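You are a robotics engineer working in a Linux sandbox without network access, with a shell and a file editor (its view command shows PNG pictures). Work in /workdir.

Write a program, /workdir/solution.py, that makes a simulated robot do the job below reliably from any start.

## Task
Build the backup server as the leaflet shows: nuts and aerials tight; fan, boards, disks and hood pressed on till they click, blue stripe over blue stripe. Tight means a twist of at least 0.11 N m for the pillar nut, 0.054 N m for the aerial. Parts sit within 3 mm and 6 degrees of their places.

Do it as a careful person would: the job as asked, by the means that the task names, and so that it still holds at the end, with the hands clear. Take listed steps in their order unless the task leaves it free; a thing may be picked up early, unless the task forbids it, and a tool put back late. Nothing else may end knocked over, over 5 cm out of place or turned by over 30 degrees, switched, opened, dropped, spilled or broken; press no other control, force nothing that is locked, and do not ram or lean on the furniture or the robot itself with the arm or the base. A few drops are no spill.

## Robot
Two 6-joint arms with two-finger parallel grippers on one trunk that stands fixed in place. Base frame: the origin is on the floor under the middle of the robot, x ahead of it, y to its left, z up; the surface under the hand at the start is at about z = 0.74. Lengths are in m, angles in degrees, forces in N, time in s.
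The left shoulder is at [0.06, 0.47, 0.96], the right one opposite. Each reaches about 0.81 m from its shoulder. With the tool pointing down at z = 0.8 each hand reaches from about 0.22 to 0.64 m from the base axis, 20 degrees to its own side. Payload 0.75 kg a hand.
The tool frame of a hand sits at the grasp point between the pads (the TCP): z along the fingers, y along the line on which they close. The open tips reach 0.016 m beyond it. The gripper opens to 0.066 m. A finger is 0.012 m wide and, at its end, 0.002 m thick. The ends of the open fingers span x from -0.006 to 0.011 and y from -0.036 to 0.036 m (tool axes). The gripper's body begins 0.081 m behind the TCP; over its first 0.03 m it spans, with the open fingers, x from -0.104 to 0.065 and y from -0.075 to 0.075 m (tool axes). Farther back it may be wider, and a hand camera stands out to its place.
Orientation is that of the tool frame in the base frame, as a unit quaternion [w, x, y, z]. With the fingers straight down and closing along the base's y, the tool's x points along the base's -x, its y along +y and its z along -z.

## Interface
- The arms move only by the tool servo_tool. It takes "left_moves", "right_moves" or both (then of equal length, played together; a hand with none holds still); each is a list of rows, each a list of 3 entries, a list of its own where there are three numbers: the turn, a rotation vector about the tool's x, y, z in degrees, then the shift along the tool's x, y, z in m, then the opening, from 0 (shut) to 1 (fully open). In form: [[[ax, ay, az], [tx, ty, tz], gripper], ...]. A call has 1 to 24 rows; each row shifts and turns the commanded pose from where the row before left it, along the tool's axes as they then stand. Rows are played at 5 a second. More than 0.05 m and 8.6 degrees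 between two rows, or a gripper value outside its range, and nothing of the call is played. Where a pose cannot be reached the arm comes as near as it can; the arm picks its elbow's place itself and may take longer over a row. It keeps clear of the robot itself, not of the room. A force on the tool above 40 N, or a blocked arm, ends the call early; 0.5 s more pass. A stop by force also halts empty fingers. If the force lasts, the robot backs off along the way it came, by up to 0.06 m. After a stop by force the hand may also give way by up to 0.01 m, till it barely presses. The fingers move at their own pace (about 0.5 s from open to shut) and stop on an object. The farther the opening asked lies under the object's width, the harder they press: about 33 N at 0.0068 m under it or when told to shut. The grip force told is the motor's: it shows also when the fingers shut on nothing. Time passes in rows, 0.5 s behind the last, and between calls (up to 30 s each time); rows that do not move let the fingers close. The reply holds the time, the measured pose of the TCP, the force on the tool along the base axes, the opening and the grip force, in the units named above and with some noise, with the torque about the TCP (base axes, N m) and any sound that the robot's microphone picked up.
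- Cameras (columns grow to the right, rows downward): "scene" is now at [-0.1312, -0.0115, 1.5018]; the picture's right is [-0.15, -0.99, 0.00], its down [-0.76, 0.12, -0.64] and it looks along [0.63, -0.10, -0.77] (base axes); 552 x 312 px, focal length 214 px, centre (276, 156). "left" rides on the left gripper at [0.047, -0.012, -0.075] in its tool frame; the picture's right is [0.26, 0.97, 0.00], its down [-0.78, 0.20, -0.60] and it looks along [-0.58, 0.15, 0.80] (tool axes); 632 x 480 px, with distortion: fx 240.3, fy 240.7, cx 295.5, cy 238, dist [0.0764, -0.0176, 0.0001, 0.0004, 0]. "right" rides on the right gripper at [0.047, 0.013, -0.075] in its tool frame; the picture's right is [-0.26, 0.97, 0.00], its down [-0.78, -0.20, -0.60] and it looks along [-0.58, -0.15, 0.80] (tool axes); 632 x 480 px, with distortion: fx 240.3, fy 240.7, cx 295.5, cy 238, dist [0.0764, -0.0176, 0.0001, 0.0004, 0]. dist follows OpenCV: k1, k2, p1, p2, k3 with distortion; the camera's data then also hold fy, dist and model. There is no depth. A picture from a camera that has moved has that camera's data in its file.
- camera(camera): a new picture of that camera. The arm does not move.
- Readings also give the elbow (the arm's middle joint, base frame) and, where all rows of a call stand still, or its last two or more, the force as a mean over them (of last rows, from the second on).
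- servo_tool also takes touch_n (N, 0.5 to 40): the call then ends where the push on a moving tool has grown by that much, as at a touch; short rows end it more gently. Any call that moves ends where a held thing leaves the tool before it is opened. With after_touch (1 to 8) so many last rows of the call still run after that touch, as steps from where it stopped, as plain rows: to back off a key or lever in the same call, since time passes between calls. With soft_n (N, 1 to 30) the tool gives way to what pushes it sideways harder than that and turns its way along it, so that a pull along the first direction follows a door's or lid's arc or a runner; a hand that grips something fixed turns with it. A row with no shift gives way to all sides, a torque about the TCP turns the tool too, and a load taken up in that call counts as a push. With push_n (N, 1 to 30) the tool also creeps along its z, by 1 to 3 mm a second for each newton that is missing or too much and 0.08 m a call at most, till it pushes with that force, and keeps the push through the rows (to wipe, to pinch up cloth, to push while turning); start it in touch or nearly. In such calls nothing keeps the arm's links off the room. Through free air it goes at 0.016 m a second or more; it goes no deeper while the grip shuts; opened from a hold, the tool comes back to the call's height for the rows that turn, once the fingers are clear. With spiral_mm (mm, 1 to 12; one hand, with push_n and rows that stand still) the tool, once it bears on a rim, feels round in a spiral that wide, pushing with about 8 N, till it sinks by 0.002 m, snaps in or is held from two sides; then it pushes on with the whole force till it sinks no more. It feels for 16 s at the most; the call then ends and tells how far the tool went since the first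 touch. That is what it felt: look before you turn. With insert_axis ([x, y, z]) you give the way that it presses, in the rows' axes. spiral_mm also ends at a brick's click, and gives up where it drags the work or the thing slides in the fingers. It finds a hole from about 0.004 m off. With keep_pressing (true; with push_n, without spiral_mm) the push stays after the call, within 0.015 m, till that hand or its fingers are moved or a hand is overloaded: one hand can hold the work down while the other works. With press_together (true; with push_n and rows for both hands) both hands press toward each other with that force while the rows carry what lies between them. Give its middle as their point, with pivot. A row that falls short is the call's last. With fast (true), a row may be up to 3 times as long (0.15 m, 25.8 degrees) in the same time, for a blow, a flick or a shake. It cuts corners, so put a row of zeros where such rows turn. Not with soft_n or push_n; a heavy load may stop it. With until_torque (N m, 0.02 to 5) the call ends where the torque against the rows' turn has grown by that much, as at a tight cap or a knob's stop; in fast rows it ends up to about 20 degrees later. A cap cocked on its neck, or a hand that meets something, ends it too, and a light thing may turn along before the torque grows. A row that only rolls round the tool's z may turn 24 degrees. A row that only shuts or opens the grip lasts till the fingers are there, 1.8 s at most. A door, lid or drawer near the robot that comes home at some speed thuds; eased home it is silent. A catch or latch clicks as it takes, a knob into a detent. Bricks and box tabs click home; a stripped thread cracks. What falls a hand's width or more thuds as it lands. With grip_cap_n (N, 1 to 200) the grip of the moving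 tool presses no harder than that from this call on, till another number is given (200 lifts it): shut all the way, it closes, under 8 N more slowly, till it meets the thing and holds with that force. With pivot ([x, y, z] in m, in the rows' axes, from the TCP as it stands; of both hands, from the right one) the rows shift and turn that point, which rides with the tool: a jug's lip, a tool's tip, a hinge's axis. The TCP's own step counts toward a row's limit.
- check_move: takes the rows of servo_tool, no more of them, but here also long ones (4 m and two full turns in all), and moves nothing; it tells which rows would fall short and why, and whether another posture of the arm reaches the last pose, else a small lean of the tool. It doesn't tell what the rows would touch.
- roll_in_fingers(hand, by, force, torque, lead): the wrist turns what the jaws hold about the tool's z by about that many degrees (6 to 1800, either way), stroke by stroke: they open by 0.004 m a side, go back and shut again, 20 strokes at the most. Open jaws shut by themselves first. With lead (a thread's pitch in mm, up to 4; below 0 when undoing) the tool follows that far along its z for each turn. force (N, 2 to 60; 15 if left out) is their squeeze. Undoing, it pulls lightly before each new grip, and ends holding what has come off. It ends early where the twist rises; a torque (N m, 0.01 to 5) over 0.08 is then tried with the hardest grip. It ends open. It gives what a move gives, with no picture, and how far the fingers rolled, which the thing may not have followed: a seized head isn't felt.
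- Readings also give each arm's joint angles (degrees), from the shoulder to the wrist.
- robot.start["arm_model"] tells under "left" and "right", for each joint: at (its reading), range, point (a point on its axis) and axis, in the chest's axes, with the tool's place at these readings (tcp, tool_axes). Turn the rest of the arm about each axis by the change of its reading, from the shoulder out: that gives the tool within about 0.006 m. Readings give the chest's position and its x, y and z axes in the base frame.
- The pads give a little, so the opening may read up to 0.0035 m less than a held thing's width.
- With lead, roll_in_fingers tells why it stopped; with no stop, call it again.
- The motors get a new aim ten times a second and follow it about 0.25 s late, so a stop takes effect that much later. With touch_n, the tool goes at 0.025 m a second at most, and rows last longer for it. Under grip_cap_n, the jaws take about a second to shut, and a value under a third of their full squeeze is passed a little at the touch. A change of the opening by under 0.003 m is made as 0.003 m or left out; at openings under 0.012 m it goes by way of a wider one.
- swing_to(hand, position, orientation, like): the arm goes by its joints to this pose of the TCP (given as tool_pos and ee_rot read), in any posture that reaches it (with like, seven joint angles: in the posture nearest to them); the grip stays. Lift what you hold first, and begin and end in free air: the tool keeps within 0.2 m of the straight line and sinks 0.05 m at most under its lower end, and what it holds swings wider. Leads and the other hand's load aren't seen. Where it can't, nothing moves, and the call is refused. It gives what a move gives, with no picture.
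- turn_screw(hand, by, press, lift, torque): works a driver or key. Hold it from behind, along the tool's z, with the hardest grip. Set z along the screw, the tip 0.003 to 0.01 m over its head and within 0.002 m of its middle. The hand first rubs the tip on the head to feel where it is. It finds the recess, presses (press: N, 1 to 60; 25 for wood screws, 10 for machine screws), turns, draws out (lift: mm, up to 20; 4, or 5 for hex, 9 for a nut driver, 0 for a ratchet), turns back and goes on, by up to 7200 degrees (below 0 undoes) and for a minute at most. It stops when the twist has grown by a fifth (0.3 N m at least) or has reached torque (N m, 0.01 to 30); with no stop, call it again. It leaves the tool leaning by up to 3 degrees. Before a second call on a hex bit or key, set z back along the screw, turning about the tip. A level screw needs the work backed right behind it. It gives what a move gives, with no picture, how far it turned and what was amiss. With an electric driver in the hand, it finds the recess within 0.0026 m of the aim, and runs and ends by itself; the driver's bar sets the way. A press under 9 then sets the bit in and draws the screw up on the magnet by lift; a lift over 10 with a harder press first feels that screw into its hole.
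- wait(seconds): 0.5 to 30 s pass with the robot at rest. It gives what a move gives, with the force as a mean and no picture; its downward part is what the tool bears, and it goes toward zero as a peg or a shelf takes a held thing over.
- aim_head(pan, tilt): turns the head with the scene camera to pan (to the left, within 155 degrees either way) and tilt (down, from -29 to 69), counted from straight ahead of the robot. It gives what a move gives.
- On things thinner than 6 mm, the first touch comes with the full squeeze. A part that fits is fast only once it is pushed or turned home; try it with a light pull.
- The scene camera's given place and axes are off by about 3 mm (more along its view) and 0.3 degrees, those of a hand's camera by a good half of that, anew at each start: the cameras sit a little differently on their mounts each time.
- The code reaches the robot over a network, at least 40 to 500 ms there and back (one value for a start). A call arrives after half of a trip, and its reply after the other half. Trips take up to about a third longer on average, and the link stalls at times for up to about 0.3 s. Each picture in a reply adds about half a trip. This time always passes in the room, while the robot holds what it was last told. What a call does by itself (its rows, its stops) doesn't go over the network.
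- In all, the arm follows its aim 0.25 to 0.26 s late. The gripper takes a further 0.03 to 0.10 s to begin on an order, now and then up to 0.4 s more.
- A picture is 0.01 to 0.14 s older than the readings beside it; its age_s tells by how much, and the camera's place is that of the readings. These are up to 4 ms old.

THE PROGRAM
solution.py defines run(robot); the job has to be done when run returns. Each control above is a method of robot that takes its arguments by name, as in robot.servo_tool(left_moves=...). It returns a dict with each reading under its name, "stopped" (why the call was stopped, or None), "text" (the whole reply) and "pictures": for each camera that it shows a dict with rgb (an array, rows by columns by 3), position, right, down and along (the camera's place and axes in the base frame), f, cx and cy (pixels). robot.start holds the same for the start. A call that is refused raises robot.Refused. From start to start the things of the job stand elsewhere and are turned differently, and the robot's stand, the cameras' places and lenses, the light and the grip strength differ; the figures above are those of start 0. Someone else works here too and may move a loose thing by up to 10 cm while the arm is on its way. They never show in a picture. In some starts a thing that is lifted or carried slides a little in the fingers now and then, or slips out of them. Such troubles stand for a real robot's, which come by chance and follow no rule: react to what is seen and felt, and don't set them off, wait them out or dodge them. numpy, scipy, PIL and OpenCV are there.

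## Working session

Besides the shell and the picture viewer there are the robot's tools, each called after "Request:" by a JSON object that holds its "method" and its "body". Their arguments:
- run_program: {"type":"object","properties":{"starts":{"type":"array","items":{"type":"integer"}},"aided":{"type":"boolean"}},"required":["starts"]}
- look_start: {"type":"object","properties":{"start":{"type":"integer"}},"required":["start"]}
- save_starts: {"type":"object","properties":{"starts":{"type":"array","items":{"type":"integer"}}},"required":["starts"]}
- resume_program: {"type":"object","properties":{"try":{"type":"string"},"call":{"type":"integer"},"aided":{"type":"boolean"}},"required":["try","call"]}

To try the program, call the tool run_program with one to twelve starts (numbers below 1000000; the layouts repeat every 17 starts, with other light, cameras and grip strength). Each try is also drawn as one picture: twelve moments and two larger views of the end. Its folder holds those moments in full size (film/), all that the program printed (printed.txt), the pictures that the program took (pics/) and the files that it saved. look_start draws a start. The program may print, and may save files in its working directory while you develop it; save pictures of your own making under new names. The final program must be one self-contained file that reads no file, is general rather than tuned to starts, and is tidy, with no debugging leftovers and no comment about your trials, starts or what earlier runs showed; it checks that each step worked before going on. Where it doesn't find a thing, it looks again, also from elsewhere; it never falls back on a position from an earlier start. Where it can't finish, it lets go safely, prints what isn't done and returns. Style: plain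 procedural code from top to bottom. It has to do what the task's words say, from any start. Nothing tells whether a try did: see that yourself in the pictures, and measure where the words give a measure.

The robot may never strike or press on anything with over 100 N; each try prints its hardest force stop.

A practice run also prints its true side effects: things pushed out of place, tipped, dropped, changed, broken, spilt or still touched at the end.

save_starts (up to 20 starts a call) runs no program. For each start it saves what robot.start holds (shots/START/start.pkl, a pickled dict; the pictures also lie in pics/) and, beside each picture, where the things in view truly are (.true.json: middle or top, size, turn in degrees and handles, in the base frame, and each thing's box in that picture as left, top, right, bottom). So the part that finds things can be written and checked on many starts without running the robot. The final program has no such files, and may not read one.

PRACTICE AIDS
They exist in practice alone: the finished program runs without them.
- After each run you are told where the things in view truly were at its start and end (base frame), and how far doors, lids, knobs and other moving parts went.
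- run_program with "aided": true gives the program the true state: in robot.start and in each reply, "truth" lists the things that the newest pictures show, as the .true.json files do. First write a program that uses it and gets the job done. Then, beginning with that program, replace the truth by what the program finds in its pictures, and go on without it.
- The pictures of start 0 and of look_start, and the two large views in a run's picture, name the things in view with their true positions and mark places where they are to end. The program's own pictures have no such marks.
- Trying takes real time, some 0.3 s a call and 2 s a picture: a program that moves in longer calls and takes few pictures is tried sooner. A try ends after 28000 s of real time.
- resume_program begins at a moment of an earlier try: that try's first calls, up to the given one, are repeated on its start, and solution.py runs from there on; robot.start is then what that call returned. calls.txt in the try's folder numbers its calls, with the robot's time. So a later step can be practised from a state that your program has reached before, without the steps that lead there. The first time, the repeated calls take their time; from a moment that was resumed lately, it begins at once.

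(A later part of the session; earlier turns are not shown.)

```bash
cd /workdir; cat src/40_arms.py src/42_room.py src/45_looking.py
```

```text
# ---------------------------------------------------------------- moving the arms

# The joints sag under gravity and have a dead band, so each aim is set beyond its goal by both.
SAG = np.array([[0, 0, 0], [-2.5, -2.1, -0.55], [0, -2.0, -0.5], [0, 0, -2.0], [0, 0, -2.6], [0, 0, 0]]) * DEG
DEAD_BAND = np.array([0.35, 0.15, 0.37, 0.14, 0.1, 0.28]) * DEG
BAND_PER_SAG = np.array([0, 0.55, 0, 0, 0, 0])
FULL_WIDTH = 0.066
LEVERS = np.array([1, 1, 1, 0.05, 0.05, 0.05])

ARMS = {}
SESSION = {}


class Trouble(Exception):
    """A step did not go as it should."""


def take_readings(reply):
    for hand in HANDS:
        joints = np.delete(reply[hand + "_joint angles"], 2) * DEG * JOINT_SIGNS[hand]
        slope = jacobian(hand, joints)[:3] * 0.035 * DEG
        gap = reply[hand + "_tool_pos"] - tool_pose(hand, joints)[:3, 3]
        joints += slope.T @ np.linalg.solve(slope @ slope.T + (0.08 * MM) ** 2 * np.eye(3), gap) * 0.035 * DEG
        ARMS[hand].update(joints=joints, width=reply[hand + "_width"], squeeze=reply[hand + "_grasp_force"],
                          force=np.array(reply[hand + "_wrist_force"]), torque=np.array(reply[hand + "_wrist_torque"]))
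        stand_at(hand, joints)
    SESSION["text"] = reply.get("text", "")
    return reply


def sag(hand, joints):
    frames = joint_frames(hand, joints)
    elbow, wrist, tcp = frames[2][:3, 3], frames[3][:3, 3], apply(frames[5], HAND_LENGTH * Z)
    links = np.array([elbow - SHOULDERS[hand], wrist - elbow, tcp - wrist])
    axes = np.array([T[:3, :3] @ axis for T, axis in zip(frames, JOINT_AXES)])
    return (SAG * (axes @ np.cross(links, -Z).T)).sum(1)


def yielding(hand, joints, wrench):
    """How far the aims must lie beyond the joints for the tool to exert this force and torque."""
    return jacobian(hand, joints).T @ wrench / STIFFNESS


def lead(hand, joints, ways):
    """How far each aim must lie beyond its joint to move it this way (-1 or 1), or to leave it at rest (0)."""
    droop = sag(hand, joints) + yielding(hand, joints, np.r_[ARMS[hand]["load"] * Z, 0, 0, 0])
    low, high = ARMS[hand]["slack"] + droop + np.outer((-1, 1), DEAD_BAND + BAND_PER_SAG * np.abs(droop))
    return (high + low) / 2 + ways * np.maximum(high - low, 0) / 2


def send(hand, aims, width=None, **options):
    """Leads the hand through these joint aims. Gives the reason if it was stopped on the way."""
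    arm = ARMS[hand]
    arm["opening"] = arm["opening"] if width is None else float(np.clip(width / FULL_WIDTH, 0, 1))
    rows, last = [], arm["aim"]
    for aim in aims:
        whole = to_twist(inverse(tool_pose(hand, last)) @ tool_pose(hand, aim))
        count = 1 + int(max(norm(whole[:3]) / 0.045, norm(whole[3:]) / (8 * DEG), np.abs(aim - last).max() / (9 * DEG)))
        poses = [tool_pose(hand, joints) for joints in np.linspace(last, aim, count + 1)]
        steps = [to_twist(inverse(a) @ b) for a, b in zip(poses, poses[1:])]
        rows += [[(step[3:] / DEG).tolist(), step[:3].tolist(), arm["opening"]] for step in steps]
        last = aim
    for first in range(0, len(rows), 24):
        reply = take_readings(SESSION["robot"].servo_tool(**{hand + "_moves": rows[first:first + 24]}, **options))
        if reply["stopped"]:
            arm["aim"] = arm["joints"]
            return reply["stopped"]
    arm["aim"] = last
    return None


def ways_between(hand, start, goal):
    return np.sign(goal - start) * (np.abs(goal - start) * norm(jacobian(hand, start).T * LEVERS) > 0.2 * MM)


def glide(hand, goal, rows, push=np.zeros(6), width=None):
    """Moves straight to these joint readings, at the end pushing with this wrench if something is in the way."""
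    start = ARMS[hand]["joints"]
    ways = ways_between(hand, start, goal)
    shares = (1 - np.cos(np.linspace(0.5 if rows > 3 else 1.5, np.pi, rows + 1)[1:])) / 2
    aims = [joints + lead(hand, joints, ways) for joints in start + np.outer(shares, goal - start)]
    aims += [aims[-1] + yielding(hand, goal, push) * share for share in (0.4, 0.8, 1, 1)[:4 if push.any() else 1]]
    return send(hand, aims, width)


def move(hand, goal, pace=0.03, width=None):
    """A move through free air, with this many metres to a row."""
    start = ARMS[hand]["joints"]
    way = max(norm(jacobian(hand, (start + goal) / 2)[:3] @ (goal - start)), np.abs(goal - start).max() * 0.3)
    if glide(hand, goal, 2 + int(way / pace), width=width):
        raise Trouble("the " + hand + " hand met something")


def settle(hand, goal, tolerance=0.8 * MM, tries=4, weights=LEVERS):
    """Brings the joint readings to the goal in free air, and learns the dead bands as it goes."""
    arm = ARMS[hand]
    for _ in range(tries):
        start = arm["joints"]
        if norm(jacobian(hand, start) @ (goal - start) * weights) < tolerance:
            return True
        move(hand, goal, 6 * MM)
        ways = ways_between(hand, start, goal)
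        short = np.clip(goal - arm["joints"], -0.4 * DEG, 0.4 * DEG)
        arm["slack"] += np.where([ways < 0, ways > 0], 0.3 * short, 0)
    return False


def swing(hand, joints):
    """A free move after which the aim is known exactly."""
    pose = tool_pose(hand, joints)
    x, y, z, w = Rotation.from_matrix(pose[:3, :3]).as_quat()
    like = np.insert(joints * JOINT_SIGNS[hand] / DEG, 2, 0)
    reply = take_readings(SESSION["robot"].swing_to(hand=hand, position=pose[:3, 3].tolist(), orientation=[w, x, y, z],
                                                    like=like.tolist()))
    ARMS[hand]["aim"] = ARMS[hand]["joints"] if reply["stopped"] else joints


def wake_arms(robot):
    SESSION.update(robot=robot)
    note_hands()
    for hand in HANDS:
        ARMS[hand] = dict(opening=1.0, load=0.0, slack=np.zeros((2, 6)))
    take_readings(robot.start)
    for hand in HANDS:
        swing(hand, ARMS[hand]["joints"])


# ---------------------------------------------------------------- room to move

DECK_FRONT, DECK_TOP = 0.185, 0.836
TIP = np.array([3.3, 0, 16.66]) * MM


def finger_balls():
    """Points on a finger with its pad in y = 0, each with the margin that it is to keep."""
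    shares = np.array([0, 0.04, 0.09, 0.15, 0.22, 0.3, 0.4, 0.52, 0.65, 0.8, 1])[:, None]
    edges = (((8.6, 0), (25.5, 1)), ((-1.9, 0), (-24, 5)), ((8.6, 2), (21, 30)), ((-1.9, 2), (-22, 30)), ((3.3, 2), (0, 30)),
             ((3.3, 0), (0, 0)))
    balls = [np.array([*tip, 16.7, 0]) + shares * (np.array([*root, -45, 2]) - [*tip, 16.7, 0]) for tip, root in edges]
    return np.vstack(balls + [(x, y, z, 7) for x in (-22, 0, 24) for y in (8, 24) for z in (-51, -64, -77)]) * MM


def body_balls():
    """The rail of the fingers, the camera before it, the block behind it, and the wrist."""
    rail = [(x, y, -95, 16) for x in (-14, 0, 14) for y in np.linspace(-64, 64, 9)]
    camera = [(x, y, -84, 13) for x in (38, 54) for y in (-13, 13)]
    block = [(x, y, z, 16) for x in (-93, -74, -55) for y in (-15, 0, 15) for z in (-95, -114)]
    return np.array(rail + camera + block + [(0, 0, -130, 40), (0, 0, -165, 48), (0, 0, -200, 55)], float) * MM


FINGER_BALLS, BODY_BALLS = finger_balls(), body_balls()


def hand_balls(width):
    return np.vstack([(FINGER_BALLS + (0, width / 2, 0, 0)) * (1, side, 1, 1) for side in SIDES] + [BODY_BALLS])


def balls_of(name):
    """Points all over a thing, in its own frame."""
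    shape = shape_of(name)
    if "balls" not in shape:
        points = np.vstack([shape["points"]] + [solid_corners(solid) for solid in shape["solids"]])
        pitch = norm(shape["high"] - shape["low"]) / 22
        points = points[np.unique(np.round(points / pitch), axis=0, return_index=True)[1]]
        shape["balls"] = np.c_[points, np.zeros(len(points))]
    return shape["balls"]


def moved_balls(pose, balls):
    return np.c_[apply(pose, balls[:, :3]), balls[:, 3]]


def shape_gaps(shape, points, within):
    """How far points lie outside a shape; exact only where that is less than `within`."""
    gaps = np.maximum(shape["low"] - points, points - shape["high"]).max(-1)
    near = gaps < within
    gaps[near] = np.maximum.reduceat(points[near] @ shape["planes"][:, :3].T + shape["planes"][:, 3], shape["first"], axis=1).min(1)
    return gaps


def clearance(poses, balls, but=(), table=True, enough=0.03):
    """For each pose, the least gap between these balls and the room, leaving out some things and what rides on them."""
    points = np.einsum("...ij,bj->...bi", poses[..., :3, :3], balls[:, :3]) + poses[..., None, :3, 3]
    x, z = points[..., 0], points[..., 2]
    gaps = np.minimum(np.maximum(x - DECK_FRONT, z - DECK_TOP), 0.8 * (SESSION.get("far", 1) - x) + 0.55 * (z - TABLE_Z))
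    gaps = np.minimum(gaps, z - TABLE_Z) if table else gaps
    for name in THINGS:
        if name in NODES and not any(rides_on(name, other) for other in but):
            gaps = np.minimum(gaps, shape_gaps(shape_of(name), apply(inverse(pose_of(name)), points), enough + balls[:, 3]))
    return np.minimum((gaps - balls[:, 3]).min(-1), enough)


def held_by(hand):
    return next((name for name in THINGS if name in NODES and NODES[name]["parent"] == hand), None)


def moving_balls(hand):
    """The hand as it is now, with what it holds."""
    held = held_by(hand)
    return np.vstack([hand_balls(ARMS[hand]["width"])] + ([moved_balls(NODES[held]["pose"], balls_of(held))] if held else []))


def true_poses(hand, readings):
    return np.array([tool_pose(hand, joints + NODES[hand]["offsets"]) for joints in readings]) @ NODES[hand]["pose"]


def raised(hand, joints, height):
    """The posture in which the hand is this much higher, drawn back toward its shoulder as far as its reach demands."""
    pose = tool_pose(hand, joints)
    back = unit((SHOULDERS[hand] - pose[:3, 3]) * (1, 1, 0))
    options = joints_for(hand, frame(p=height * Z + np.outer(np.arange(0, 0.15, 0.005), back)) @ pose)
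    options[:, 5] = joints[5] + wrap(options[:, 5] - joints[5])
    return np.clip(options[np.minimum(joint_room(options), 0).argmax()], JOINT_LOW, JOINT_HIGH)


def path_clearance(hand, stops):
    readings = [joints for a, b in zip(stops, stops[1:]) for joints in np.linspace(a, b, 3 + int(np.abs(b - a).max() / (2.5 * DEG)))]
    return clearance(true_poses(hand, readings), moving_balls(hand), [hand]).min()


def travel(hand, goal):
    """Up, across and down to these joint readings, clear of all that is known."""
    start, balls = ARMS[hand]["joints"], moving_balls(hand)
    ends = true_poses(hand, [start, goal])
    lows = [(apply(pose, balls[:, :3])[:, 2] - balls[:, 3]).min() - TABLE_Z for pose in ends]
    paths = [[start, goal]] if norm(ends[0, :3, 3] - ends[1, :3, 3]) < 0.06 and np.abs(goal - start).max() < 0.5 else []
    paths += [[start] + [raised(hand, end, height - low) for end, low in zip((start, goal), lows) if low < height - 0.01] + [goal]
              for height in (0.13, 0.17, 0.21, 0.25)]
    wanted = min(0.8 * clearance(ends, balls, [hand]).min() - 1 * MM, 0.02)
    rooms = [min(path_clearance(hand, path), wanted) for path in paths]
    if max(rooms) < min(wanted, 0):
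        raise Trouble("there is no free way for the " + hand + " hand")
    for joints in paths[int(np.argmax(rooms))][1:]:
        move(hand, joints)


def park(hand):
    goal = joints_for(hand, frame(DOWN, (0.28, SHOULDERS[hand][1], 1.04)))
    if np.abs(goal - ARMS[hand]["joints"]).max() > 8 * DEG:
        travel(hand, goal)


def other(hand):
    return HANDS[1 - HANDS.index(hand)]


# ---------------------------------------------------------------- looking

def take_view(hand):
    view = make_view(SESSION["robot"].camera(camera=hand)["pictures"][hand])
    view.update(hand=hand, width=ARMS[hand]["width"], joints=joints_for(hand, view["told"] @ inverse(MOUNTS[hand])))
    ARMS[hand]["joints"] = view["joints"]
    stand_at(hand, view["joints"])
    return view


def bodies_in(view, but=None):
    """The fingers and all known things, with their poses in the camera's frame."""
    eye = inverse(pose_of(view["hand"] + " camera"))
    tool = eye @ pose_of(view["hand"])
    return ([(FINGERS[side], tool @ shift(y=side * view["width"] / 2)) for side in SIDES]
            + [(shape_of(name), eye @ pose_of(name)) for name in THINGS if name in NODES and name != but])


def take_in(view, name, fit, floor):
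    """Lets the filter learn from a fit, but never more than `floor` allows."""
    soften = np.linalg.inv(np.eye(6) + fit["told"] @ floor)
    learn(view["hand"] + " camera", name, soften @ fit["told"], soften @ (fit["told"] + fit["trust"]) @ fit["twist"])


def look_at_fingers(view):
    """The empty fingers tell how the camera sits on its mount."""
    tip, heel = np.array([8.54, 0.05, 16.66]), np.array([-1.85, 0.05, 16.66])
    lines = ((tip, heel, np.linspace(0.25, 0.75, 5)), (heel, np.array([-23.14, 5.72, -45]), np.linspace(0.04, 0.85, 30)),
             (tip, np.array([19.95, 30.21, -45]), np.linspace(0.04, 0.45, 30)))
    points = np.vstack([((a + np.outer(shares, b - a)) * MM + Y * view["width"] / 2) * (1, side, 1)
                        for side in SIDES for a, b, shares in lines])
    steps = np.vstack([np.tile(unit(b - a) * (1, side, 1) * MM, (len(shares), 1)) for side in SIDES for a, b, shares in lines])
    edges = dict(points=points, steps=steps, change=np.full((len(points), 3), 100.0), signed=np.zeros(len(points), bool))
    hand = view["hand"]
    pose, trust, twist = between(hand + " camera", hand), np.linalg.inv(doubt_between(hand + " camera", hand)), np.zeros(6)
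    for reach in (9, 5, 3):
        twist, told, share = settle_twist(view, edges, pose, twist, trust, reach)
    if share > 0.5:
        take_in(view, hand, dict(twist=twist, told=told, trust=trust), spread(0.3, 0.3))


def fit_thing(view, name, extra=0):
    camera = view["hand"] + " camera"
    doubt = doubt_between(camera, name) + spread(0.05, 0.05) + extra
    return fit_shape(view, shape_of(name), between(camera, name), doubt, bodies_in(view, name), pose_of(camera)[2, :3])


def notice(view, name, shifted=np.zeros((6, 6))):
    """Looks for a thing where it should be, or within the doubt `shifted` of there.

    True if it is there, False if not, None if this view cannot tell.
    """
    fit = fit_thing(view, name, shifted)
    if fit is None:
        return None
    if fit["share"] < (0.42 if shifted.any() else 0.33) or fit["surprise"] > 6:
        return False
    shape = shape_of(name)
    loosen(name, shifted)
    take_in(view, name, fit, spread_about(frame(p=fit["edges"]["points"].mean(0)), 0.12, 0.012 / norm(shape["high"] - shape["low"])))
    return True
```

```bash
cd /workdir; cat src/47_search.py src/50_grips.py
```

```text
# ---------------------------------------------------------------- searching the table

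CELL = 3 * MM
CELLS = np.stack(np.meshgrid(np.arange(0.14, 0.72, CELL), np.arange(-0.45, 0.60, CELL), indexing="ij"), -1)
LYING = {"nut": at(-20, 0, 4.46) @ spin(Y, 82.3 * DEG), "aerial": at(-40, 0, 7.1) @ spin(Y, 91.8 * DEG)}
# The colour that gives a thing away, the height at which it shows (mm), and the turns that its patch leaves open.
SIGNS = {"case": ("board", 10, (0, 180)), "hood": ("hood", 86, (0, 180)), "card holder": ("wood", 14, (0, 180)),
         "peg holder": ("wood", 14, (0, 180)), "fan": ("red", 10, (0, 22, 45, 67)), "nut": ("brass", 8, (0, 180)),
         "heat sink": ("fins", 20, (0, 22, 45, 67, 90, 112, 135, 157)), "processor": ("board", 2, (0,)),
         "aerial": ("black", 8, (0, 180))}


def tint(rgb):
    """Redness, blueness and brightness, as logarithms against the table's colour."""
    level = np.log((np.asarray(rgb, np.float32) + 8) / (np.array(LOOKS["table"][0], np.float32) + 8))
    return np.stack([level[..., 0] - level[..., 1], level[..., 2] - level[..., 1], level[..., 1]], -1)


def likeness(view, look):
    """How much each pixel looks like this material, from 0 to 1."""
    if "tint" not in view:
        view["tint"] = tint(view["image"] / view["gain"].astype(np.float32))
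    aim = tint(LOOKS["table" if look == "fins" else look][0])
    colour, strength = view["tint"][..., :2], norm(aim[:2])
    if strength < 0.2:
        off = (view["tint"] - aim) / (0.07 + 0.1 * strength, 0.07 + 0.1 * strength, {"table": 0.5, "hood": 0.3}.get(look, 0.7))
    else:
        along, across = colour @ aim[:2] / strength, colour @ (aim[1], -aim[0]) / strength
        off = np.dstack([np.log(np.maximum(along, 1e-3) / strength) / (0.45 if look == "wood" else 0.75),
                         np.arctan2(across, along) / 0.25, (view["tint"][..., 2] - aim[2]) / 0.8])
    like = np.exp(-0.5 * (np.square(np.square(off))).sum(-1)).astype(np.float32)
    if look == "fins":
        grey = np.log(view["rgb"].mean(-1, dtype=np.float32) + 20)
        stripes = cv2.medianBlur(cv2.blur(np.abs(grey - cv2.medianBlur(grey, 5)), (3, 3)), 5)
        like = cv2.blur(like, (5, 5)) * np.clip(stripes / 0.04 - 0.5, 0, 1)
    return like


def camera_of(view):
    node = NODES[view["hand"]]
    return tool_pose(view["hand"], view["joints"] + node["offsets"]) @ NODES[view["hand"] + " camera"]["pose"]


def table_map(views, look, height):
    """For each cell of the table, the best likeness that any view shows at this height over it."""
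    points = np.dstack([CELLS, np.full(CELLS.shape[:2], TABLE_Z + height)])
    best = np.zeros(CELLS.shape[:2], np.float32)
    for view in views:
        seen = apply(inverse(camera_of(view)), points)
        pixels = project(view, seen)
        best = np.maximum(best, sample(likeness(view, look), pixels) * (in_picture(view, pixels) & (seen[..., 2] > 0.05)))
    return best


def stencil(shape, rest, look):
    """The thing from above: positive where it has this look, negative on a band round that patch."""
    corners = apply(rest, [shape["low"], shape["high"]])
    span = np.arange(-1, 1.001, 1 / int(np.abs(corners).max() * 1.5 / CELL + 7)) * int(np.abs(corners).max() * 1.5 / CELL + 7) * CELL
    inside = np.zeros((len(span), len(span)), np.uint8)
    for solid in shape["solids"]:
        if solid["look"] == look:
            outline = apply(rest, solid_corners(solid))[:, 1::-1] / CELL + len(span) // 2
            cv2.fillConvexPoly(inside, cv2.convexHull(np.round(outline * 16).astype(np.int32)), 1, shift=4)
    band = cv2.dilate(inside, np.ones((11, 11))) - cv2.dilate(inside, np.ones((3, 3)))
    return (inside / inside.sum() - band / band.sum()).astype(np.float32)


def likely_places(name, views, rest, count):
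    """The poses on the table at which the views show the most of the thing's colour."""
    look, height, turns = SIGNS[kind_of(name)]
    found = table_map(views, look, height * MM)
    for other in THINGS:
        if other in NODES and other != name and not rides_on(other, "peg holder") and pose_of(other)[2, 3] < TABLE_Z + 0.05:
            local = apply(inverse(pose_of(other)), np.dstack([CELLS, np.full(found.shape, pose_of(other)[2, 3])]))
            if SIGNS.get(kind_of(other), ("",))[0] == look or kind_of(other) in ("hood", "disk"):
                found[((local > shape_of(other)["low"] - CELL) & (local < shape_of(other)["high"] + CELL)).all(-1)] = 0
    kernel = stencil(shape_of(name), rest, look)
    yaws = np.arange(0, 180, 5 if len(turns) < 3 else 30)
    middle = (len(kernel) // 2,) * 2
    scores = np.array([cv2.filter2D(found, -1, cv2.warpAffine(kernel, cv2.getRotationMatrix2D(middle, float(yaw), 1), kernel.shape),
                                    borderType=cv2.BORDER_CONSTANT) for yaw in yaws])
    best, places = scores.max(0), []
    while len(places) < count and best.max() > 0.15:
        cell = np.unravel_index(best.argmax(), best.shape)
        places.append([flat(*CELLS[cell], (yaws[scores[:, cell[0], cell[1]].argmax()] + extra) * DEG) for extra in turns])
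        best[norm(CELLS - CELLS[cell]) < 0.025] = 0
    return places


def recall(view):
    """Puts the hand, in thought, where it was when it took this view."""
    stand_at(view["hand"], view["joints"])
    return view


def shown(view, name):
    """How large a thing stands in a view, counting only what is not hidden."""
    eye, shape = inverse(camera_of(view)), shape_of(name)
    probes = np.array([(x, y, 0.8) for x in np.linspace(0, 1, 4) for y in np.linspace(0, 1, 4)])
    points = apply(eye @ pose_of(name), shape["low"] + (shape["high"] - shape["low"]) * probes)
    clear = in_picture(view, project(view, points)) & (points[:, 2] > 0.02)
    others = bodies_in(recall(view), name)[:len(FINGERS) if name in HOLDERS else None]
    clear &= cast(points / points[:, 2:], others, eye[:3, 2])[0] > points[:, 2]
    return clear.mean() ** 2 * max(-unit(points.mean(0)) @ eye[:3, 2], 0) / norm(points.mean(0))


def best_first(views, name):
    worth = [shown(view, name) for view in views]
    return [views[i] for i in np.argsort(worth)[::-1] if worth[i] > 0.05 * max(worth)]


def support(view, name):
    """The share of a thing's edges that the view shows at their places."""
    eye = inverse(pose_of(recall(view)["hand"] + " camera"))
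    pose = eye @ pose_of(name)
    edges = visible_edges(view, shape_of(name), pose, bodies_in(view), eye[:3, 2])
    if len(edges["points"]) < 8:
        return 0.25
    find_edges(view, edges, pose, 4)
    return edge_misfit(view, edges, pose, 2.5)[1].mean()


def lay(name, place, rest, shifts, turns):
    """Notes a thing as resting on the table; a holder is noted with its parts."""
    rolls = not np.allclose(rest, np.eye(4))
    note(name, None, place @ rest,
         spread_about(inverse(rest), (shifts, shifts, 7 if rolls else 0.2), (0.1, 15 if rolls else 0.1, turns)))
    for part, (holder, store) in STORES.items():
        if holder == name:
            note(part, name, store, spread((0.5, 0.5, 0.2), 1.0))


def on_top(name, place, rest):
    """The place, lifted till the thing lies on what is there."""
    lifted = frame(p=np.outer(np.arange(0, 0.11, 2 * MM), Z)) @ place
    return lifted[(clearance(lifted @ rest, balls_of(name), [name], table=False) > -1.5 * MM).argmax()]


def search(name, views, rest=np.eye(4)):
    """Looks for a thing anywhere on the table and notes it. False if no view shows it."""
    trials = []
    for places in likely_places(name, views, rest, 3):
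        turns = 3 if name in HOLDERS + ("case", "hood") else 9
        if turns > 3:
            tops = [on_top(name, place, rest) for place in places]
            places = [top for top in tops if top[2, 3] > TABLE_Z + 4 * MM] + places
        lay(name, places[0], rest, 4, turns)
        for view in best_first(views, name)[:1 if turns == 3 else 2]:
            for place in places:
                lay(name, place, rest, 4, turns)
                fit = fit_thing(recall(view), name)
                if fit is not None and fit["share"] > 0.3:
                    NODES[name]["pose"] = pose_of(view["hand"] + " camera") @ fit["pose"]
                    shares = [fit["share"]] + [support(view, part) for part in STORES if STORES[part][0] == name]
                    trials.append((np.mean(shares) * (1 - 5 / len(fit["edges"]["points"])), place, turns))
        if trials and max(trial[0] for trial in trials) > 0.62:
            break
    score, place, turns = max(trials, key=lambda trial: trial[0], default=(0, None, None))
    if score < 0.36:
        NODES.pop(name, None)
        for part in STORES:
            if STORES[part][0] == name:
                NODES.pop(part, None)
        return False
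    lay(name, place, rest, 4, turns)
    for view in best_first(views, name):
        notice(recall(view), name)
    return True


def ground(name):
    """Takes in that a loose part touches what lies under it."""
    drops = np.arange(6, -12, -0.25) * MM
    clear = clearance(frame(p=np.outer(drops, Z)) @ pose_of(name), balls_of(name), [name]) > 0
    if clear[0] and not clear[-1]:
        level = frame(pose_of(name)[:3, :3].T)
        insist(None, name, above(pose_of(name), drops[clear.argmin()]), spread_about(level, (50, 50, 0.4), 90))


def think_again(views):
    """Goes through the views once more from the present estimate, which is now near enough for every fit."""
    DOUBT[:] = 0
    for hand in HANDS:
        loosen(hand, WOBBLE)
        loosen(hand + " camera", MOUNT_DOUBT)
        loosen(hand + " joints", 0.15 * OFFSETS_DOUBT)
        look_at_fingers(recall(next(view for view in views if view["hand"] == hand)))
    found = [name for name in THINGS if name in NODES and NODES[name]["parent"] is None]
    for name in found:
        rest = LYING.get(kind_of(name), np.eye(4))
        lay(name, pose_of(name) @ inverse(rest), rest, 4, 3)
    for name in found:
        for view in best_first(views, name):
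            notice(recall(view), name)
        if kind_of(name) in RODS:
            ground(name)


def covered(name, margin):
    """The cells of the table that lie under a thing or within this margin of it."""
    shape, pose = shape_of(name), pose_of(name)
    corners = apply(pose, shape["low"] + (shape["high"] - shape["low"]) * np.array(list(np.ndindex(2, 2, 2))))
    cells = np.zeros(CELLS.shape[:2], np.uint8)
    cv2.fillConvexPoly(cells, cv2.convexHull(np.round((corners[:, :2] - CELLS[0, 0])[:, ::-1] / CELL).astype(np.int32)), 1)
    return cv2.distanceTransform(1 - cells, cv2.DIST_L2, 5) * CELL <= margin


def map_the_table(views):
    """Notes for each cell how far it is from the table's edges and from things that are no part of the job."""
    bare = table_map(views, "table", 0) > 0.3
    under = np.any([covered(name, 0) for name in THINGS], axis=0)
    rows, columns = np.flatnonzero(under.any(1)), np.flatnonzero(under.any(0))
    SESSION["far"] = CELLS[rows[-1], 0, 0] + 0.01
    bare |= np.any([covered(name, 0.045 if name == "hood" else 0.02) for name in THINGS], axis=0)
    near = np.flatnonzero(bare[:, columns[0]:columns[-1]].mean(1) > 0.75)[0]
    bare[:near] = bare[rows[-1] + 4:] = bare[:, :max(columns[0] - 3, 0)] = False
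    bare = cv2.medianBlur(bare.astype(np.uint8), 5)
    SESSION["bare"] = cv2.distanceTransform(np.pad(bare, 1), cv2.DIST_L2, 5)[1:-1, 1:-1] * CELL


def camera_at(x, y, z, tip, swivel):
    """A hand's camera that looks down, tipped forward and swivelled by so many degrees."""
    return frame(turn(Z, swivel * DEG) @ turn(Y, -tip * DEG) @ np.array([[0, 1, 0], [1, 0, 0], [0, 0, -1]]), (x, y, z))


LOOKOUTS = ({"left": ((0.30, 0.13, 1.09, 22, 0), (0.31, 0.10, 1.12, 48, -10), (0.33, 0.33, 1.12, 50, 5), (0.29, 0.32, 1.13, 28, 0)),
             "right": ((0.30, -0.13, 1.09, 20, 0), (0.28, -0.06, 1.12, 38, 10), (0.34, -0.14, 1.12, 52, 0))},
            {"left": ((0.42, 0.19, 1.08, 38, -30), (0.47, 0.32, 1.08, 34, 0), (0.29, 0.05, 1.08, 24, -20), (0.38, 0.46, 1.10, 25, 0)),
             "right": ((0.42, -0.19, 1.08, 38, 30), (0.47, -0.33, 1.08, 32, 10), (0.30, -0.30, 1.08, 15, 0))})


def views_from(lookouts):
    views = []
    for hand in HANDS:
        if held_by(hand) != "hood":
            park(other(hand))
            for lookout in lookouts[hand]:
                travel(hand, joints_for(hand, camera_at(*lookout) @ inverse(MOUNTS[hand])))
                views.append(take_view(hand))
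            park(hand)
    return views


def back_to_now():
    for hand in HANDS:
        stand_at(hand, ARMS[hand]["joints"])


def first_survey():
    """Finds all that the job needs, and maps the table."""
    views = []
    for lookouts in LOOKOUTS:
        views += views_from(lookouts)
        for hand in HANDS:
            look_at_fingers(recall(next(view for view in views[::-1] if view["hand"] == hand)))
        missing = [name for name in ("case", "hood") + HOLDERS + ("fan", "heat sink", "nut 1", "nut 2")
                   if name not in NODES and not search(name, views, LYING.get(kind_of(name), np.eye(4)))]
        if not missing:
            think_again(views)
            map_the_table(views)
        back_to_now()
        if not missing:
            return
    raise Trouble("not found: " + ", ".join(missing))


# ---------------------------------------------------------------- ways to hold the parts

LEANS = (0, -8, 8, -16, 16, -24, 24, -32, 32, -40, 40)


def pinch(point, axis, width, depth, leans=LEANS, cost=0.0, play=5, fits=32, tip=TIP):
    """Grips at a point of a part (mm) that close along an axis and lean about it, the tips `depth` beyond the point.

    With a lean of up to `fits` degrees, a grip also serves to fit the part.
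    """
    grips = []
    for lean in leans:
        for side in SIDES:
            along = turn(axis, lean * DEG) @ (X if axis is Z else -Z)
            pads = frame(np.array([np.cross(side * axis, along), side * axis, along]).T, np.array(point) * MM)
            reach = depth - 4 * abs(np.sin(lean * DEG)) * (fits > 0)
            grips.append(dict(pads=pads, pose=pads @ frame(p=reach * MM * Z - tip), width=width * MM, lean=lean,
                              opening=min(width + 2 * play, 66) * MM, cost=cost, fits=abs(lean) <= fits and axis is not Z))
    return grips


GRIPS = {
    "processor": [grip for axis in (X, Y) for grip in pinch((0, 0, 2.5), axis, 38, 2.2, LEANS[:7])],
    "heat sink": pinch((0, 0, 14), X, 46.2, 8) + pinch((0, 0, 18), X, 46.2, 4, cost=0.3, play=3),
    "fan": [grip for axis in (X, Y) for grip in pinch((0, 0, 7), axis, 46, 4.5)],
    "nut": (pinch((0, 0, 29), Y, 14.8, 5.5, (0,), fits=0, tip=TIP * Z)
            + pinch((0, 0, 28), Y, 14.8, 4, (-38, -44, -52, -67, -82, -97, -112, -127), fits=0)
            + pinch((0, 0, 28), Y, 14.8, 3, (-33, -44, -82, -120, -131), cost=0.3, play=11, fits=0)
            + pinch((0, 0, 28), Y, 14.8, 3, (-60, -82, -104), cost=0.3, play=2.5, fits=0)
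            + pinch((0, 0, 14), Y, 9, 3, (-67, -82, -97), cost=0.3, play=4, fits=0)
            + pinch((0, 0, 12), Y, 9, 1, (-37, -52, -112, -127), cost=0.6, play=8, fits=0)
            + pinch((0, 0, 17), Z, 33.6, 2.5, (0,), cost=0.5, play=4, fits=0)
            + pinch((0, 0, 17), Z, 33.6, 0.5, (-45, -25, 25, 45), cost=0.8, fits=0)),
    "wireless card": pinch((0, 0, 25), Y, 4, 9, play=4),
    "memory": pinch((0, 0, 24), X, 4, 9, play=3.5),
    "disk": pinch((0, 0, 60), X, 10, 10, play=4),
    "hood": pinch((0, 0, 96), Y, 14, 8),
    "aerial": pinch((0, 0, 68), Y, 9.3, 8, (0,), fits=0, tip=TIP * Z) + pinch((0, 0, 55), Y, 10, 2.5, (-20, -35, -48, -68, -92, -115), fits=0),
    "case": (pinch((13, 0, 16.5), X, 9.56, 3) + pinch((45, 0, 23.5), X, 15.8, 6, cost=0.4, play=4)
             + pinch((-79, 0, 16.5), X, 9.56, 3, cost=0.8, play=3.5) + pinch((77, 0, 23.5), X, 15.8, 6, cost=0.8, play=3.5)
             + [grip for y in (-68.6, 68.6) for grip in pinch((0, y, 17.5), Y, 2, 4, cost=0.8, play=4)]),
}
WEIGHTS = {"hood": 2.0}


def spins(count):
    return spin(Z, np.arange(count) * 2 * np.pi / count)


def stances(name):
    """The poses that a part may be taken to have when it is gripped, and what each costs.

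    A rod looks the same when it is spun, and a lying one swings into line between the closing pads.
    """
    pose = pose_of(name)
    if kind_of(name) not in RODS or held_by_any(name):
        return pose[None], np.zeros(1)
    if abs(pose[2, 2]) > 0.9:
        return pose @ spins(24), np.zeros(24)
    pose = pose @ spin(Z, np.arctan2(pose[2, 1], pose[2, 0]) + np.pi)
    head = shift(*apply(pose, 0.65 * shape_of(name)["high"] * Z))
    roll, skew = np.array([(roll, skew) for roll in (0, -11, 11, -22, 22) for skew in (0, -12, 12, -24, 24, -36, 36)]).T
    return head @ spin(Z, skew * DEG) @ inverse(head) @ pose @ spin(Z, roll * DEG), np.abs(roll) / 40 + np.abs(skew) / 40


def picking_costs(name):
    """The stances of a part where it is now, and the cost of each grip on each."""
    poses, extra = stances(name)
    if held_by_any(name):
        return poses, np.array([[[0 if held_by(hand) == name and ARMS[hand]["grip"] is grip else np.inf
                                  for grip in GRIPS[kind_of(name)]] for hand in HANDS]])
    costs = grip_costs(name, poses) + extra[:, None, None]
    for i, grip in enumerate(GRIPS[kind_of(name)] if kind_of(name) in RODS else ()):
        fingers = np.einsum("sij,bj->sbi", inverse(pose_of(name)) @ poses @ grip["pose"], hand_points(grip["opening"]))
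        costs[shape_gaps(shape_of(name), fingers[..., :3], 1).min(1) < 2 * MM, :, i] = np.inf
    return poses, costs


def hand_points(width):
    return hand_balls(width) * (1, 1, 1, 0) + (0, 0, 0, 1)


def seat_of(name):
    """Where a part belongs; where what takes it is not in place yet, where it will belong."""
    if name == "case":
        return pose_of(name)
    base, seat = SEATS[name]
    return (pose_of(base) if rides_on(base, "case") else seat_of(base)) @ seat


def seat_turns(name):
    """The turns about its own axis with which a part fits its seat."""
    return spins({"heat sink": 2, "fan": 4, "nut": 24, "aerial": 24}.get(kind_of(name), 1))


def ease(hand, tools):
    """What it costs a hand to work at these poses: more when it leans or is near a limit, and endless beyond."""
    room = joint_room(readings_for(hand, tools))
    return np.where(room > 0, 0.9 * (1 - tools[..., 2, 2] ** 2) + 0.4 * np.maximum(1 - room / (12 * DEG), 0) ** 2, np.inf)


def grip_costs(name, poses, wanted=True):
    """The cost of each grip of each hand on a part at each of these poses; endless where it is not to be had."""
    grips = GRIPS[kind_of(name)]
    tools = poses[:, None] @ np.array([grip["pose"] for grip in grips])
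    costs = np.stack([ease(hand, tools) for hand in HANDS], 1) + [grip["cost"] for grip in grips] + np.where(wanted, 0, np.inf)
    for i, grip in enumerate(grips):
        balls = hand_balls(grip["opening"])
        live = np.flatnonzero(np.isfinite(costs[:, :, i]).any(1))
        lowest = (tools[live, i, 2, :3] @ balls[:, :3].T - balls[:, 3]).min(1, initial=1) + tools[live, i, 2, 3]
        costs[live[lowest < TABLE_Z - 1.5 * MM], :, i] = np.inf
        live = live[lowest >= TABLE_Z - 1.5 * MM]
        gaps = clearance(tools[live, i], balls, [name], table=False, enough=4 * MM)
        costs[live, :, i] += np.where(gaps > -1 * MM, 0.5 * (1 - gaps / (4 * MM)) ** 2, np.inf)[:, None]
    return costs


def fitting_costs(name):
    return grip_costs(name, seat_of(name) @ seat_turns(name), [grip["fits"] for grip in GRIPS[kind_of(name)]])


# ---------------------------------------------------------------- planning a part's way to its seat

def room_map(but, overhang=0.0):
    """For each cell of the table, how far it is from the edges and from all things but these."""
    taken = np.any([covered(name, 0) for name in THINGS if name in NODES and not any(rides_on(name, b) for b in but)], axis=0)
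    return np.minimum(SESSION["bare"] + overhang * (SESSION["bare"] > 0),
                      cv2.distanceTransform((~taken).astype(np.uint8), cv2.DIST_L2, 5) * CELL - CELL / 2)


def footprint_room(name, poses, room):
    """The least value of a map of the table under a thing, at each of these poses."""
    shape = shape_of(name)
    steps = [np.linspace(low, high, 2 + int((high - low) / 0.022)) for low, high in zip(shape["low"], shape["high"])]
    steps[2] = steps[2][:1] if poses[..., 2, 2].min() > 0.99 else steps[2]
    least = np.full(poses.shape[:-2], np.inf)
    for point in np.stack(np.meshgrid(*steps), -1).reshape(-1, 3):
        cell = np.clip(np.round((poses[..., :2, :3] @ point + poses[..., :2, 3] - CELLS[0, 0]) / CELL), 0, np.array(room.shape) - 1)
        least = np.minimum(least, room[cell[..., 0].astype(int), cell[..., 1].astype(int)])
    return least


def resting_places(name, room):
    """Free places for a part, as poses by spot and by turn, and what each costs."""
    rests = [np.eye(4)] + ([LYING["nut"]] if kind_of(name) == "nut" else [])
    spots = CELLS[::4, ::4][room[::4, ::4] > 0.012]
    spots = spots[np.argsort(-np.minimum(footprint_room(name, frame(p=np.c_[spots, 0 * spots[:, 0]])[:, None] @ spins(8), room).max(1), 0.05)
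                             + 0.1 * np.abs(spots[:, 1]))]
    chosen = []
    for spot in spots:
        if all(norm(spot - taken) > 0.02 + 0.1 * abs(spot[1]) for taken in chosen) and len(chosen) < 70:
            chosen.append(spot)
    poses = np.array([shift(*spot, TABLE_Z) @ spins(24) @ rest for spot in chosen for rest in rests])
    gaps = footprint_room(name, poses, room)
    return poses, np.where(gaps > 0.008, 1 + 0.5 * np.maximum(1 - gaps / 0.03, 0) ** 2, np.inf)


def next_hop(name, fitting, room=None):
    """The first hop of the best way to the seat: the part's stance, the hand, the grip and where to leave it.

    That last is None where this grip serves to fit the part. With `room` given, the part is left within it in any case.
    """
    grips, fitting = GRIPS[kind_of(name)], fitting.min(0)
    starts, now = picking_costs(name)
    direct = togo = fitting + (0 if room is None else np.inf)
    if (now + togo).min() > 1.3:
        poses, tolls = resting_places(name, room_map([name]) if room is None else room)
        spins_freely = (kind_of(name) in RODS) & (poses[:, :, 2, 2] > 0.9)
        wanted = np.isfinite(tolls).reshape(-1, 1, 1) & ([grip["cost"] == 0 for grip in grips] | np.isfinite(now).any((0, 1)))
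        costs = grip_costs(name, poses.reshape(-1, 4, 4), wanted).reshape(*tolls.shape, *fitting.shape)
        togo = fitting
        for _ in range(4):
            onward = np.minimum((costs + togo).min((2, 3)), np.inf if room is None else 9)
            onward = np.where(spins_freely, onward.min(1, keepdims=True), onward)
            via = (costs + (onward + tolls)[..., None, None]).reshape(-1, *fitting.shape)
            togo = np.minimum(fitting, via.min(0))
        togo = np.minimum(direct, via.min(0))
    if not np.isfinite((now + togo).min()):
        raise Trouble("no grip leads the " + name + " to its seat")
    stance, hand, grip = np.unravel_index((now + togo).argmin(), now.shape)
    target = None if togo[hand, grip] == direct[hand, grip] else poses.reshape(-1, 4, 4)[via[:, hand, grip].argmin()]
    return starts[stance], HANDS[hand], grips[grip], target


def held_by_any(name):
    return NODES[name]["parent"] in HANDS
```

```bash
cd /workdir; cat src/55_case.py src/60_handling.py src/65_ways.py src/70_fitting.py
```

```text
# ---------------------------------------------------------------- planning where the case is worked on

LOOSE = ("heat sink", "fan", "nut 1", "nut 2")


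def in_case(name):
    """A part's seat in the case's frame."""
    return np.eye(4) if name == "case" else in_case(SEATS[name][0]) @ SEATS[name][1]


def work_costs(poses, names):
    """For each pose of the case, how hard it is to fit these parts there, going by the arms' reach."""
    total = np.zeros(len(poses))
    for name in names:
        grips, best = GRIPS[kind_of(name)], np.full(len(poses), 4.0 if kind_of(name) == "aerial" else 30.0)
        now = picking_costs(name)[1].min(0)
        now = np.minimum(now, np.minimum(1.2 + now.min(1, keepdims=True), 5 if name == "hood" else 2.5))
        for i in range(0, len(grips), 2):
            for seat in in_case(name) @ seat_turns(name)[:1 if kind_of(name) in RODS else None] if grips[i]["fits"] else ():
                wrists = poses[:, :3, :3] @ apply(seat @ grips[i]["pose"], -HAND_LENGTH * Z) + poses[:, :3, 3]
                for h, hand in enumerate(HANDS):
                    spare = 0.588 - norm(wrists - SHOULDERS[hand])
                    cost = now[h, i:i + 2].min() + 2 * np.sin(grips[i]["lean"] * DEG) ** 2 + 0.5 * np.maximum(1 - spare / 0.025, 0) ** 2
                    best = np.minimum(best, np.where(spare > 0, cost, np.inf))
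        total += best
    return total


def plan_case_path(names):
    """The poses through which to slide the case to the best place for fitting these parts."""
    start = pose_of("case")
    steps = [start[i, 3] + np.arange(-count, count + 1) * 0.008 for i, count in ((0, 36), (1, 28))]
    steps[0] = steps[0][:45]
    grid = np.stack(np.meshgrid(*steps, heading(start) + np.arange(72) * 5 * DEG, indexing="ij"), -1)
    poses = frame(turn(Z, grid[..., 2]), np.concatenate([grid[..., :2], np.full_like(grid[..., 2:], TABLE_Z)], -1))
    first, loose = (36, 28, 0), [name for name in THINGS if name in NODES and movable(name)]
    gaps = footprint_room("case", poses, room_map(["case"] + loose, 0.012))
    tolls = np.where(gaps >= np.clip(gaps[first], 0.001, 0.006), 0.03 + 0.2 * np.maximum(1 - gaps / 0.016, 0) ** 2, np.inf)
    tolls[[0, -1]] = tolls[:, [0, -1]] = np.inf
    in_way = np.zeros(tolls.shape)
    for name in loose:
        in_way += footprint_room("case", poses, np.where(covered(name, 0.016), 0.0, 1.0)) == 0
    tolls += 0.02 * in_way
    spent, before = np.full(tolls.shape, np.inf), None
    spent[first] = 0
    moves = [(axis, way) for axis in range(3) for way in SIDES]
    while not np.array_equal(spent, before):
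        before = spent
        for axis, way in moves:
            spent = np.minimum(spent, np.roll(spent, way, axis) + tolls)
    open_nodes = np.argwhere(np.isfinite(spent))
    index = tuple(open_nodes.T)
    scores = spent[index] + 0.7 * in_way[index] + 10 * tolls[index] + work_costs(poses[index], names)
    path = [open_nodes[scores.argmin()]]
    while spent[tuple(path[0])] > 0:
        around = [(path[0] + way * np.eye(3, dtype=int)[axis]) % spent.shape for axis, way in moves]
        path.insert(0, min(around, key=lambda node: spent[tuple(node)]))
    path = grid[tuple(np.array(path).T)]
    path[:, 2] = np.unwrap(path[:, 2])
    for _ in range(6):
        path[1:-1] = (path[:-2] + 2 * path[1:-1] + path[2:]) / 4
    return np.array([flat(*node) for node in path])


def movable(name):
    """True of a part that lies loose on the table."""
    return name in SEATS and name != "hood" and NODES[name]["parent"] is None


def room_beside(path, name):
    """The room on the table for a part, outside the way of the case."""
    here, swept = NODES["case"]["pose"], []
    for pose in path:
        NODES["case"]["pose"] = pose
        swept.append(covered("case", 0.008))
    NODES["case"]["pose"] = here
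    return cv2.distanceTransform((~np.any(swept, axis=0)).astype(np.uint8), cv2.DIST_L2, 5) * CELL


def fitting_costs_at(case, name):
    """The costs of fitting a part once the case stands at this pose."""
    here, NODES["case"]["pose"] = NODES["case"]["pose"], case
    costs = fitting_costs(name)
    NODES["case"]["pose"] = here
    return costs


# ---------------------------------------------------------------- taking and leaving

class Astray(Trouble):
    """A thing is not where it was thought to be."""


def look(hand, *names):
    """Takes a picture and learns from it where the held part and these things are."""
    view, held = take_view(hand), held_by(hand)
    if held is None:
        look_at_fingers(view)
    elif kind_of(held) not in EDGE_ON:
        loosen(held, slip(hand, 0.25, 0.4))
        if notice(view, held) is False:
            notice(view, held, slip(hand, 4, 9))
    for name in names:
        base = NODES[name]["parent"] if NODES[name]["parent"] in HOLDERS and name in STORES else name
        seen = [notice(view, thing) for thing in dict.fromkeys((base, name))]
        if False in seen and True not in seen and not notice(view, base, spread((3, 3, 0.3), (0.2, 0.2, 2))):
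            raise Astray(base)


def slip(hand, shifts, turns):
    """The doubt that comes of the held part sliding between the pads."""
    return spread_about(ARMS[hand]["grip"]["pads"], (shifts, 0.03, shifts), (0.1, turns, 0.1))


def reach_for(hand, pose):
    joints = readings_for(hand, pose)
    if joint_room(joints) < -4 * DEG:
        raise Trouble("a place is beyond the " + hand + " hand's reach")
    return joints


def set_width(hand, width):
    send(hand, [ARMS[hand]["aim"]] * 2, width)


def rise(hand, height):
    move(hand, raised(hand, ARMS[hand]["joints"], height), 6 * MM)


def pick(hand, name, stance, grip):
    """Closes the hand on a thing."""
    offset = inverse(pose_of(name)) @ stance
    tool = offset @ grip["pose"]
    park(other(hand))
    set_width(hand, grip["opening"])
    travel(hand, raised(hand, reach_for(hand, pose_of(name) @ tool), 0.05))
    for height in (0.02, 0):
        loosen(name, spread(0.3, 0.2))
        look(hand, name)
        goal = reach_for(hand, above(pose_of(name) @ tool, height))
        move(hand, goal, 8 * MM)
        settle(hand, goal)
    set_width(hand, 0)
    if not 0.4 * grip["width"] < ARMS[hand]["width"] > grip["width"] - 4.5 * MM or ARMS[hand]["width"] > grip["width"] + 2.5 * MM:
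        set_width(hand, grip["opening"])
        raise Trouble("the " + name + " did not come between the pads")
    reframe(name, offset)
    attach(name, hand)
    loosen(name, spread_about(grip["pads"], (0.7, 1.5, 0.7), 2.0))
    insist(hand, name, inverse(grip["pose"]), spread_about(grip["pads"], (30, 0.15, 30), (0.5, 60, 0.5)))
    ARMS[hand].update(grip=grip, load=WEIGHTS.get(name, 0.0))


def holding(hand, pose):
    """The joint readings at which the held part has this pose."""
    return reach_for(hand, pose @ inverse(NODES[held_by(hand)]["pose"]))


def on_table(name, shifts):
    """Takes in that a thing stands flat on the table."""
    pose = pose_of(name)
    insist(None, name, flat(pose[0, 3], pose[1, 3], heading(pose)), spread((300, 300, shifts), (0.1, 0.1, 300)))


def let_go(hand, parent):
    """Opens the hand and leaves the part with this parent."""
    name, grip = held_by(hand), ARMS[hand]["grip"]
    attach(name, parent)
    ARMS[hand]["load"] = 0.0
    set_width(hand, grip["opening"])


def put(hand, target):
    """Sets the held part down on the table."""
    name = held_by(hand)
    travel(hand, raised(hand, holding(hand, target), 0.03))
    look(hand)
    goal = holding(hand, above(target, 4 * MM))
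    move(hand, goal, 6 * MM)
    settle(hand, goal, 1.5 * MM)
    glide(hand, holding(hand, above(target, -2 * MM)), 6)
    glide(hand, ARMS[hand]["joints"], 1)
    let_go(hand, None)
    loosen(name, spread(1.5, 3))
    if target[2, 2] > 0.99:
        on_table(name, 0.3)
    rise(hand, 0.04)
    look(hand, name)


def slide_case(path):
    """Draws the case along these poses, taking a new hold where an arm's reach ends."""
    while len(path) > 1:
        worst = np.maximum.accumulate(grip_costs("case", path), 0)
        gain = np.arange(len(path))[:, None, None] * 1.0 - 6 * worst
        last, h, g = np.unravel_index(gain[1:].argmax(), gain[1:].shape)
        if not np.isfinite(gain[1:].max()):
            raise Trouble("the case is out of reach")
        hand = HANDS[h]
        pick(hand, "case", pose_of("case"), GRIPS["case"][g])
        for pose in list(path[5:last + 1:5]) + [path[last + 1]] * 2:
            glide(hand, holding(hand, pose), 8)
            loosen("case", spread_about(ARMS[hand]["grip"]["pads"], 1.5, 2.5))
            look(hand, "case")
            on_table("case", 2.0)
        glide(hand, ARMS[hand]["joints"], 1)
        let_go(hand, None)
        loosen("case", spread(1.0, 1.5))
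        on_table("case", 0.2)
        rise(hand, 0.05)
        look(hand, "case")
        path = path[last + 1:]


# ---------------------------------------------------------------- bringing things to where they are needed

def fetch(name, fitting, room=None):
    """Takes a part in a grip that serves to fit it, setting it down between grips as needed. Gives the hand.

    With `room` given, it only leaves the part within that.
    """
    for _ in range(6):
        stance, hand, grip, target = next_hop(name, fitting, room)
        if held_by(hand) != name:
            pick(hand, name, stance, grip)
            rise(hand, 0.03)
            look(hand)
        if target is None:
            return hand
        put(hand, target)
        if room is not None:
            return None
    raise Trouble("the " + name + " does not come to hand")


def bring_case(names):
    """Slides the case to where these parts can be fitted, first moving what lies in its way."""
    path = plan_case_path(names)
    for name in sorted(filter(movable, THINGS), key=lambda name: kind_of(name) in RODS):
        beside = room_beside(path, name)
        if footprint_room(name, pose_of(name), beside) < 0.004:
            fetch(name, fitting_costs_at(path[-1], name), np.minimum(beside, room_map([name])))
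    slide_case(path)


# ---------------------------------------------------------------- fitting a held part

def choose_seat(hand, name):
    """Of the turns with which the held part fits its seat, the easiest for this hand, in the frame of what takes it."""
    base, seat = SEATS[name]
    seats = seat @ seat_turns(name)
    costs = grip_costs(name, pose_of(base) @ seats, [grip is ARMS[hand]["grip"] for grip in GRIPS[kind_of(name)]])
    return seats[costs[:, HANDS.index(hand)].min(1).argmin()]


def off_seat(name, seat):
    """The twist from a part's seat to the part."""
    return to_twist(inverse(seat) @ between(SEATS[name][0], name))


def over(hand, seat, height):
    """The joint readings at which the held part is this high over its seat."""
    return holding(hand, pose_of(SEATS[held_by(hand)][0]) @ seat @ shift(z=height))


def line_up(hand, seat, height, tolerance=0.5 * MM):
    """Holds the part this high over its seat, going by pictures that show both."""
    name = held_by(hand)
    base = SEATS[name][0]
    travel(hand, over(hand, seat, height + 0.03))
    for spare in (0.008, 0, 0):
        loosen(base, spread(0.1, 0.05))
        look(hand, base)
        goal = over(hand, seat, height + spare)
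        if spare:
            move(hand, goal, 6 * MM)
        else:
            settle(hand, goal, tolerance, 6)


# How far over its seat a part first meets what guides it (mm).
ENTRIES = {"processor": 3, "heat sink": 11, "nut": 7, "fan": 3.6, "wireless card": 7.1, "memory": 7.1, "disk": 17.1, "hood": 12.6,
           "aerial": 7.3}


def downward(hand, force):
    """The wrench that pushes the held part straight down."""
    arm = apply(pose_of(held_by(hand)), np.zeros(3)) - pose_of(hand)[:3, 3]
    return np.r_[-force * Z, np.cross(arm, -force * Z)]


def enter(hand, seat, entry):
    """Touches the part down lightly, each time a little elsewhere, till it goes in."""
    name = held_by(hand)
    correction = np.zeros(6)
    for attempt in range(20):
        aim = seat @ from_twist(correction)
        if attempt:
            glide(hand, over(hand, aim, entry + 3 * MM), 3)
        if attempt % 4 == 3:
            look(hand, SEATS[name][0])
        glide(hand, over(hand, aim, entry - 3 * MM), 5, downward(hand, 2))
        off = off_seat(name, seat)
        if off[2] < entry - 2 * MM:
            return
        correction -= 0.4 * off * (1, 1, 0, 0, 0, 1)
    raise Trouble("the " + name + " does not go in")
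```

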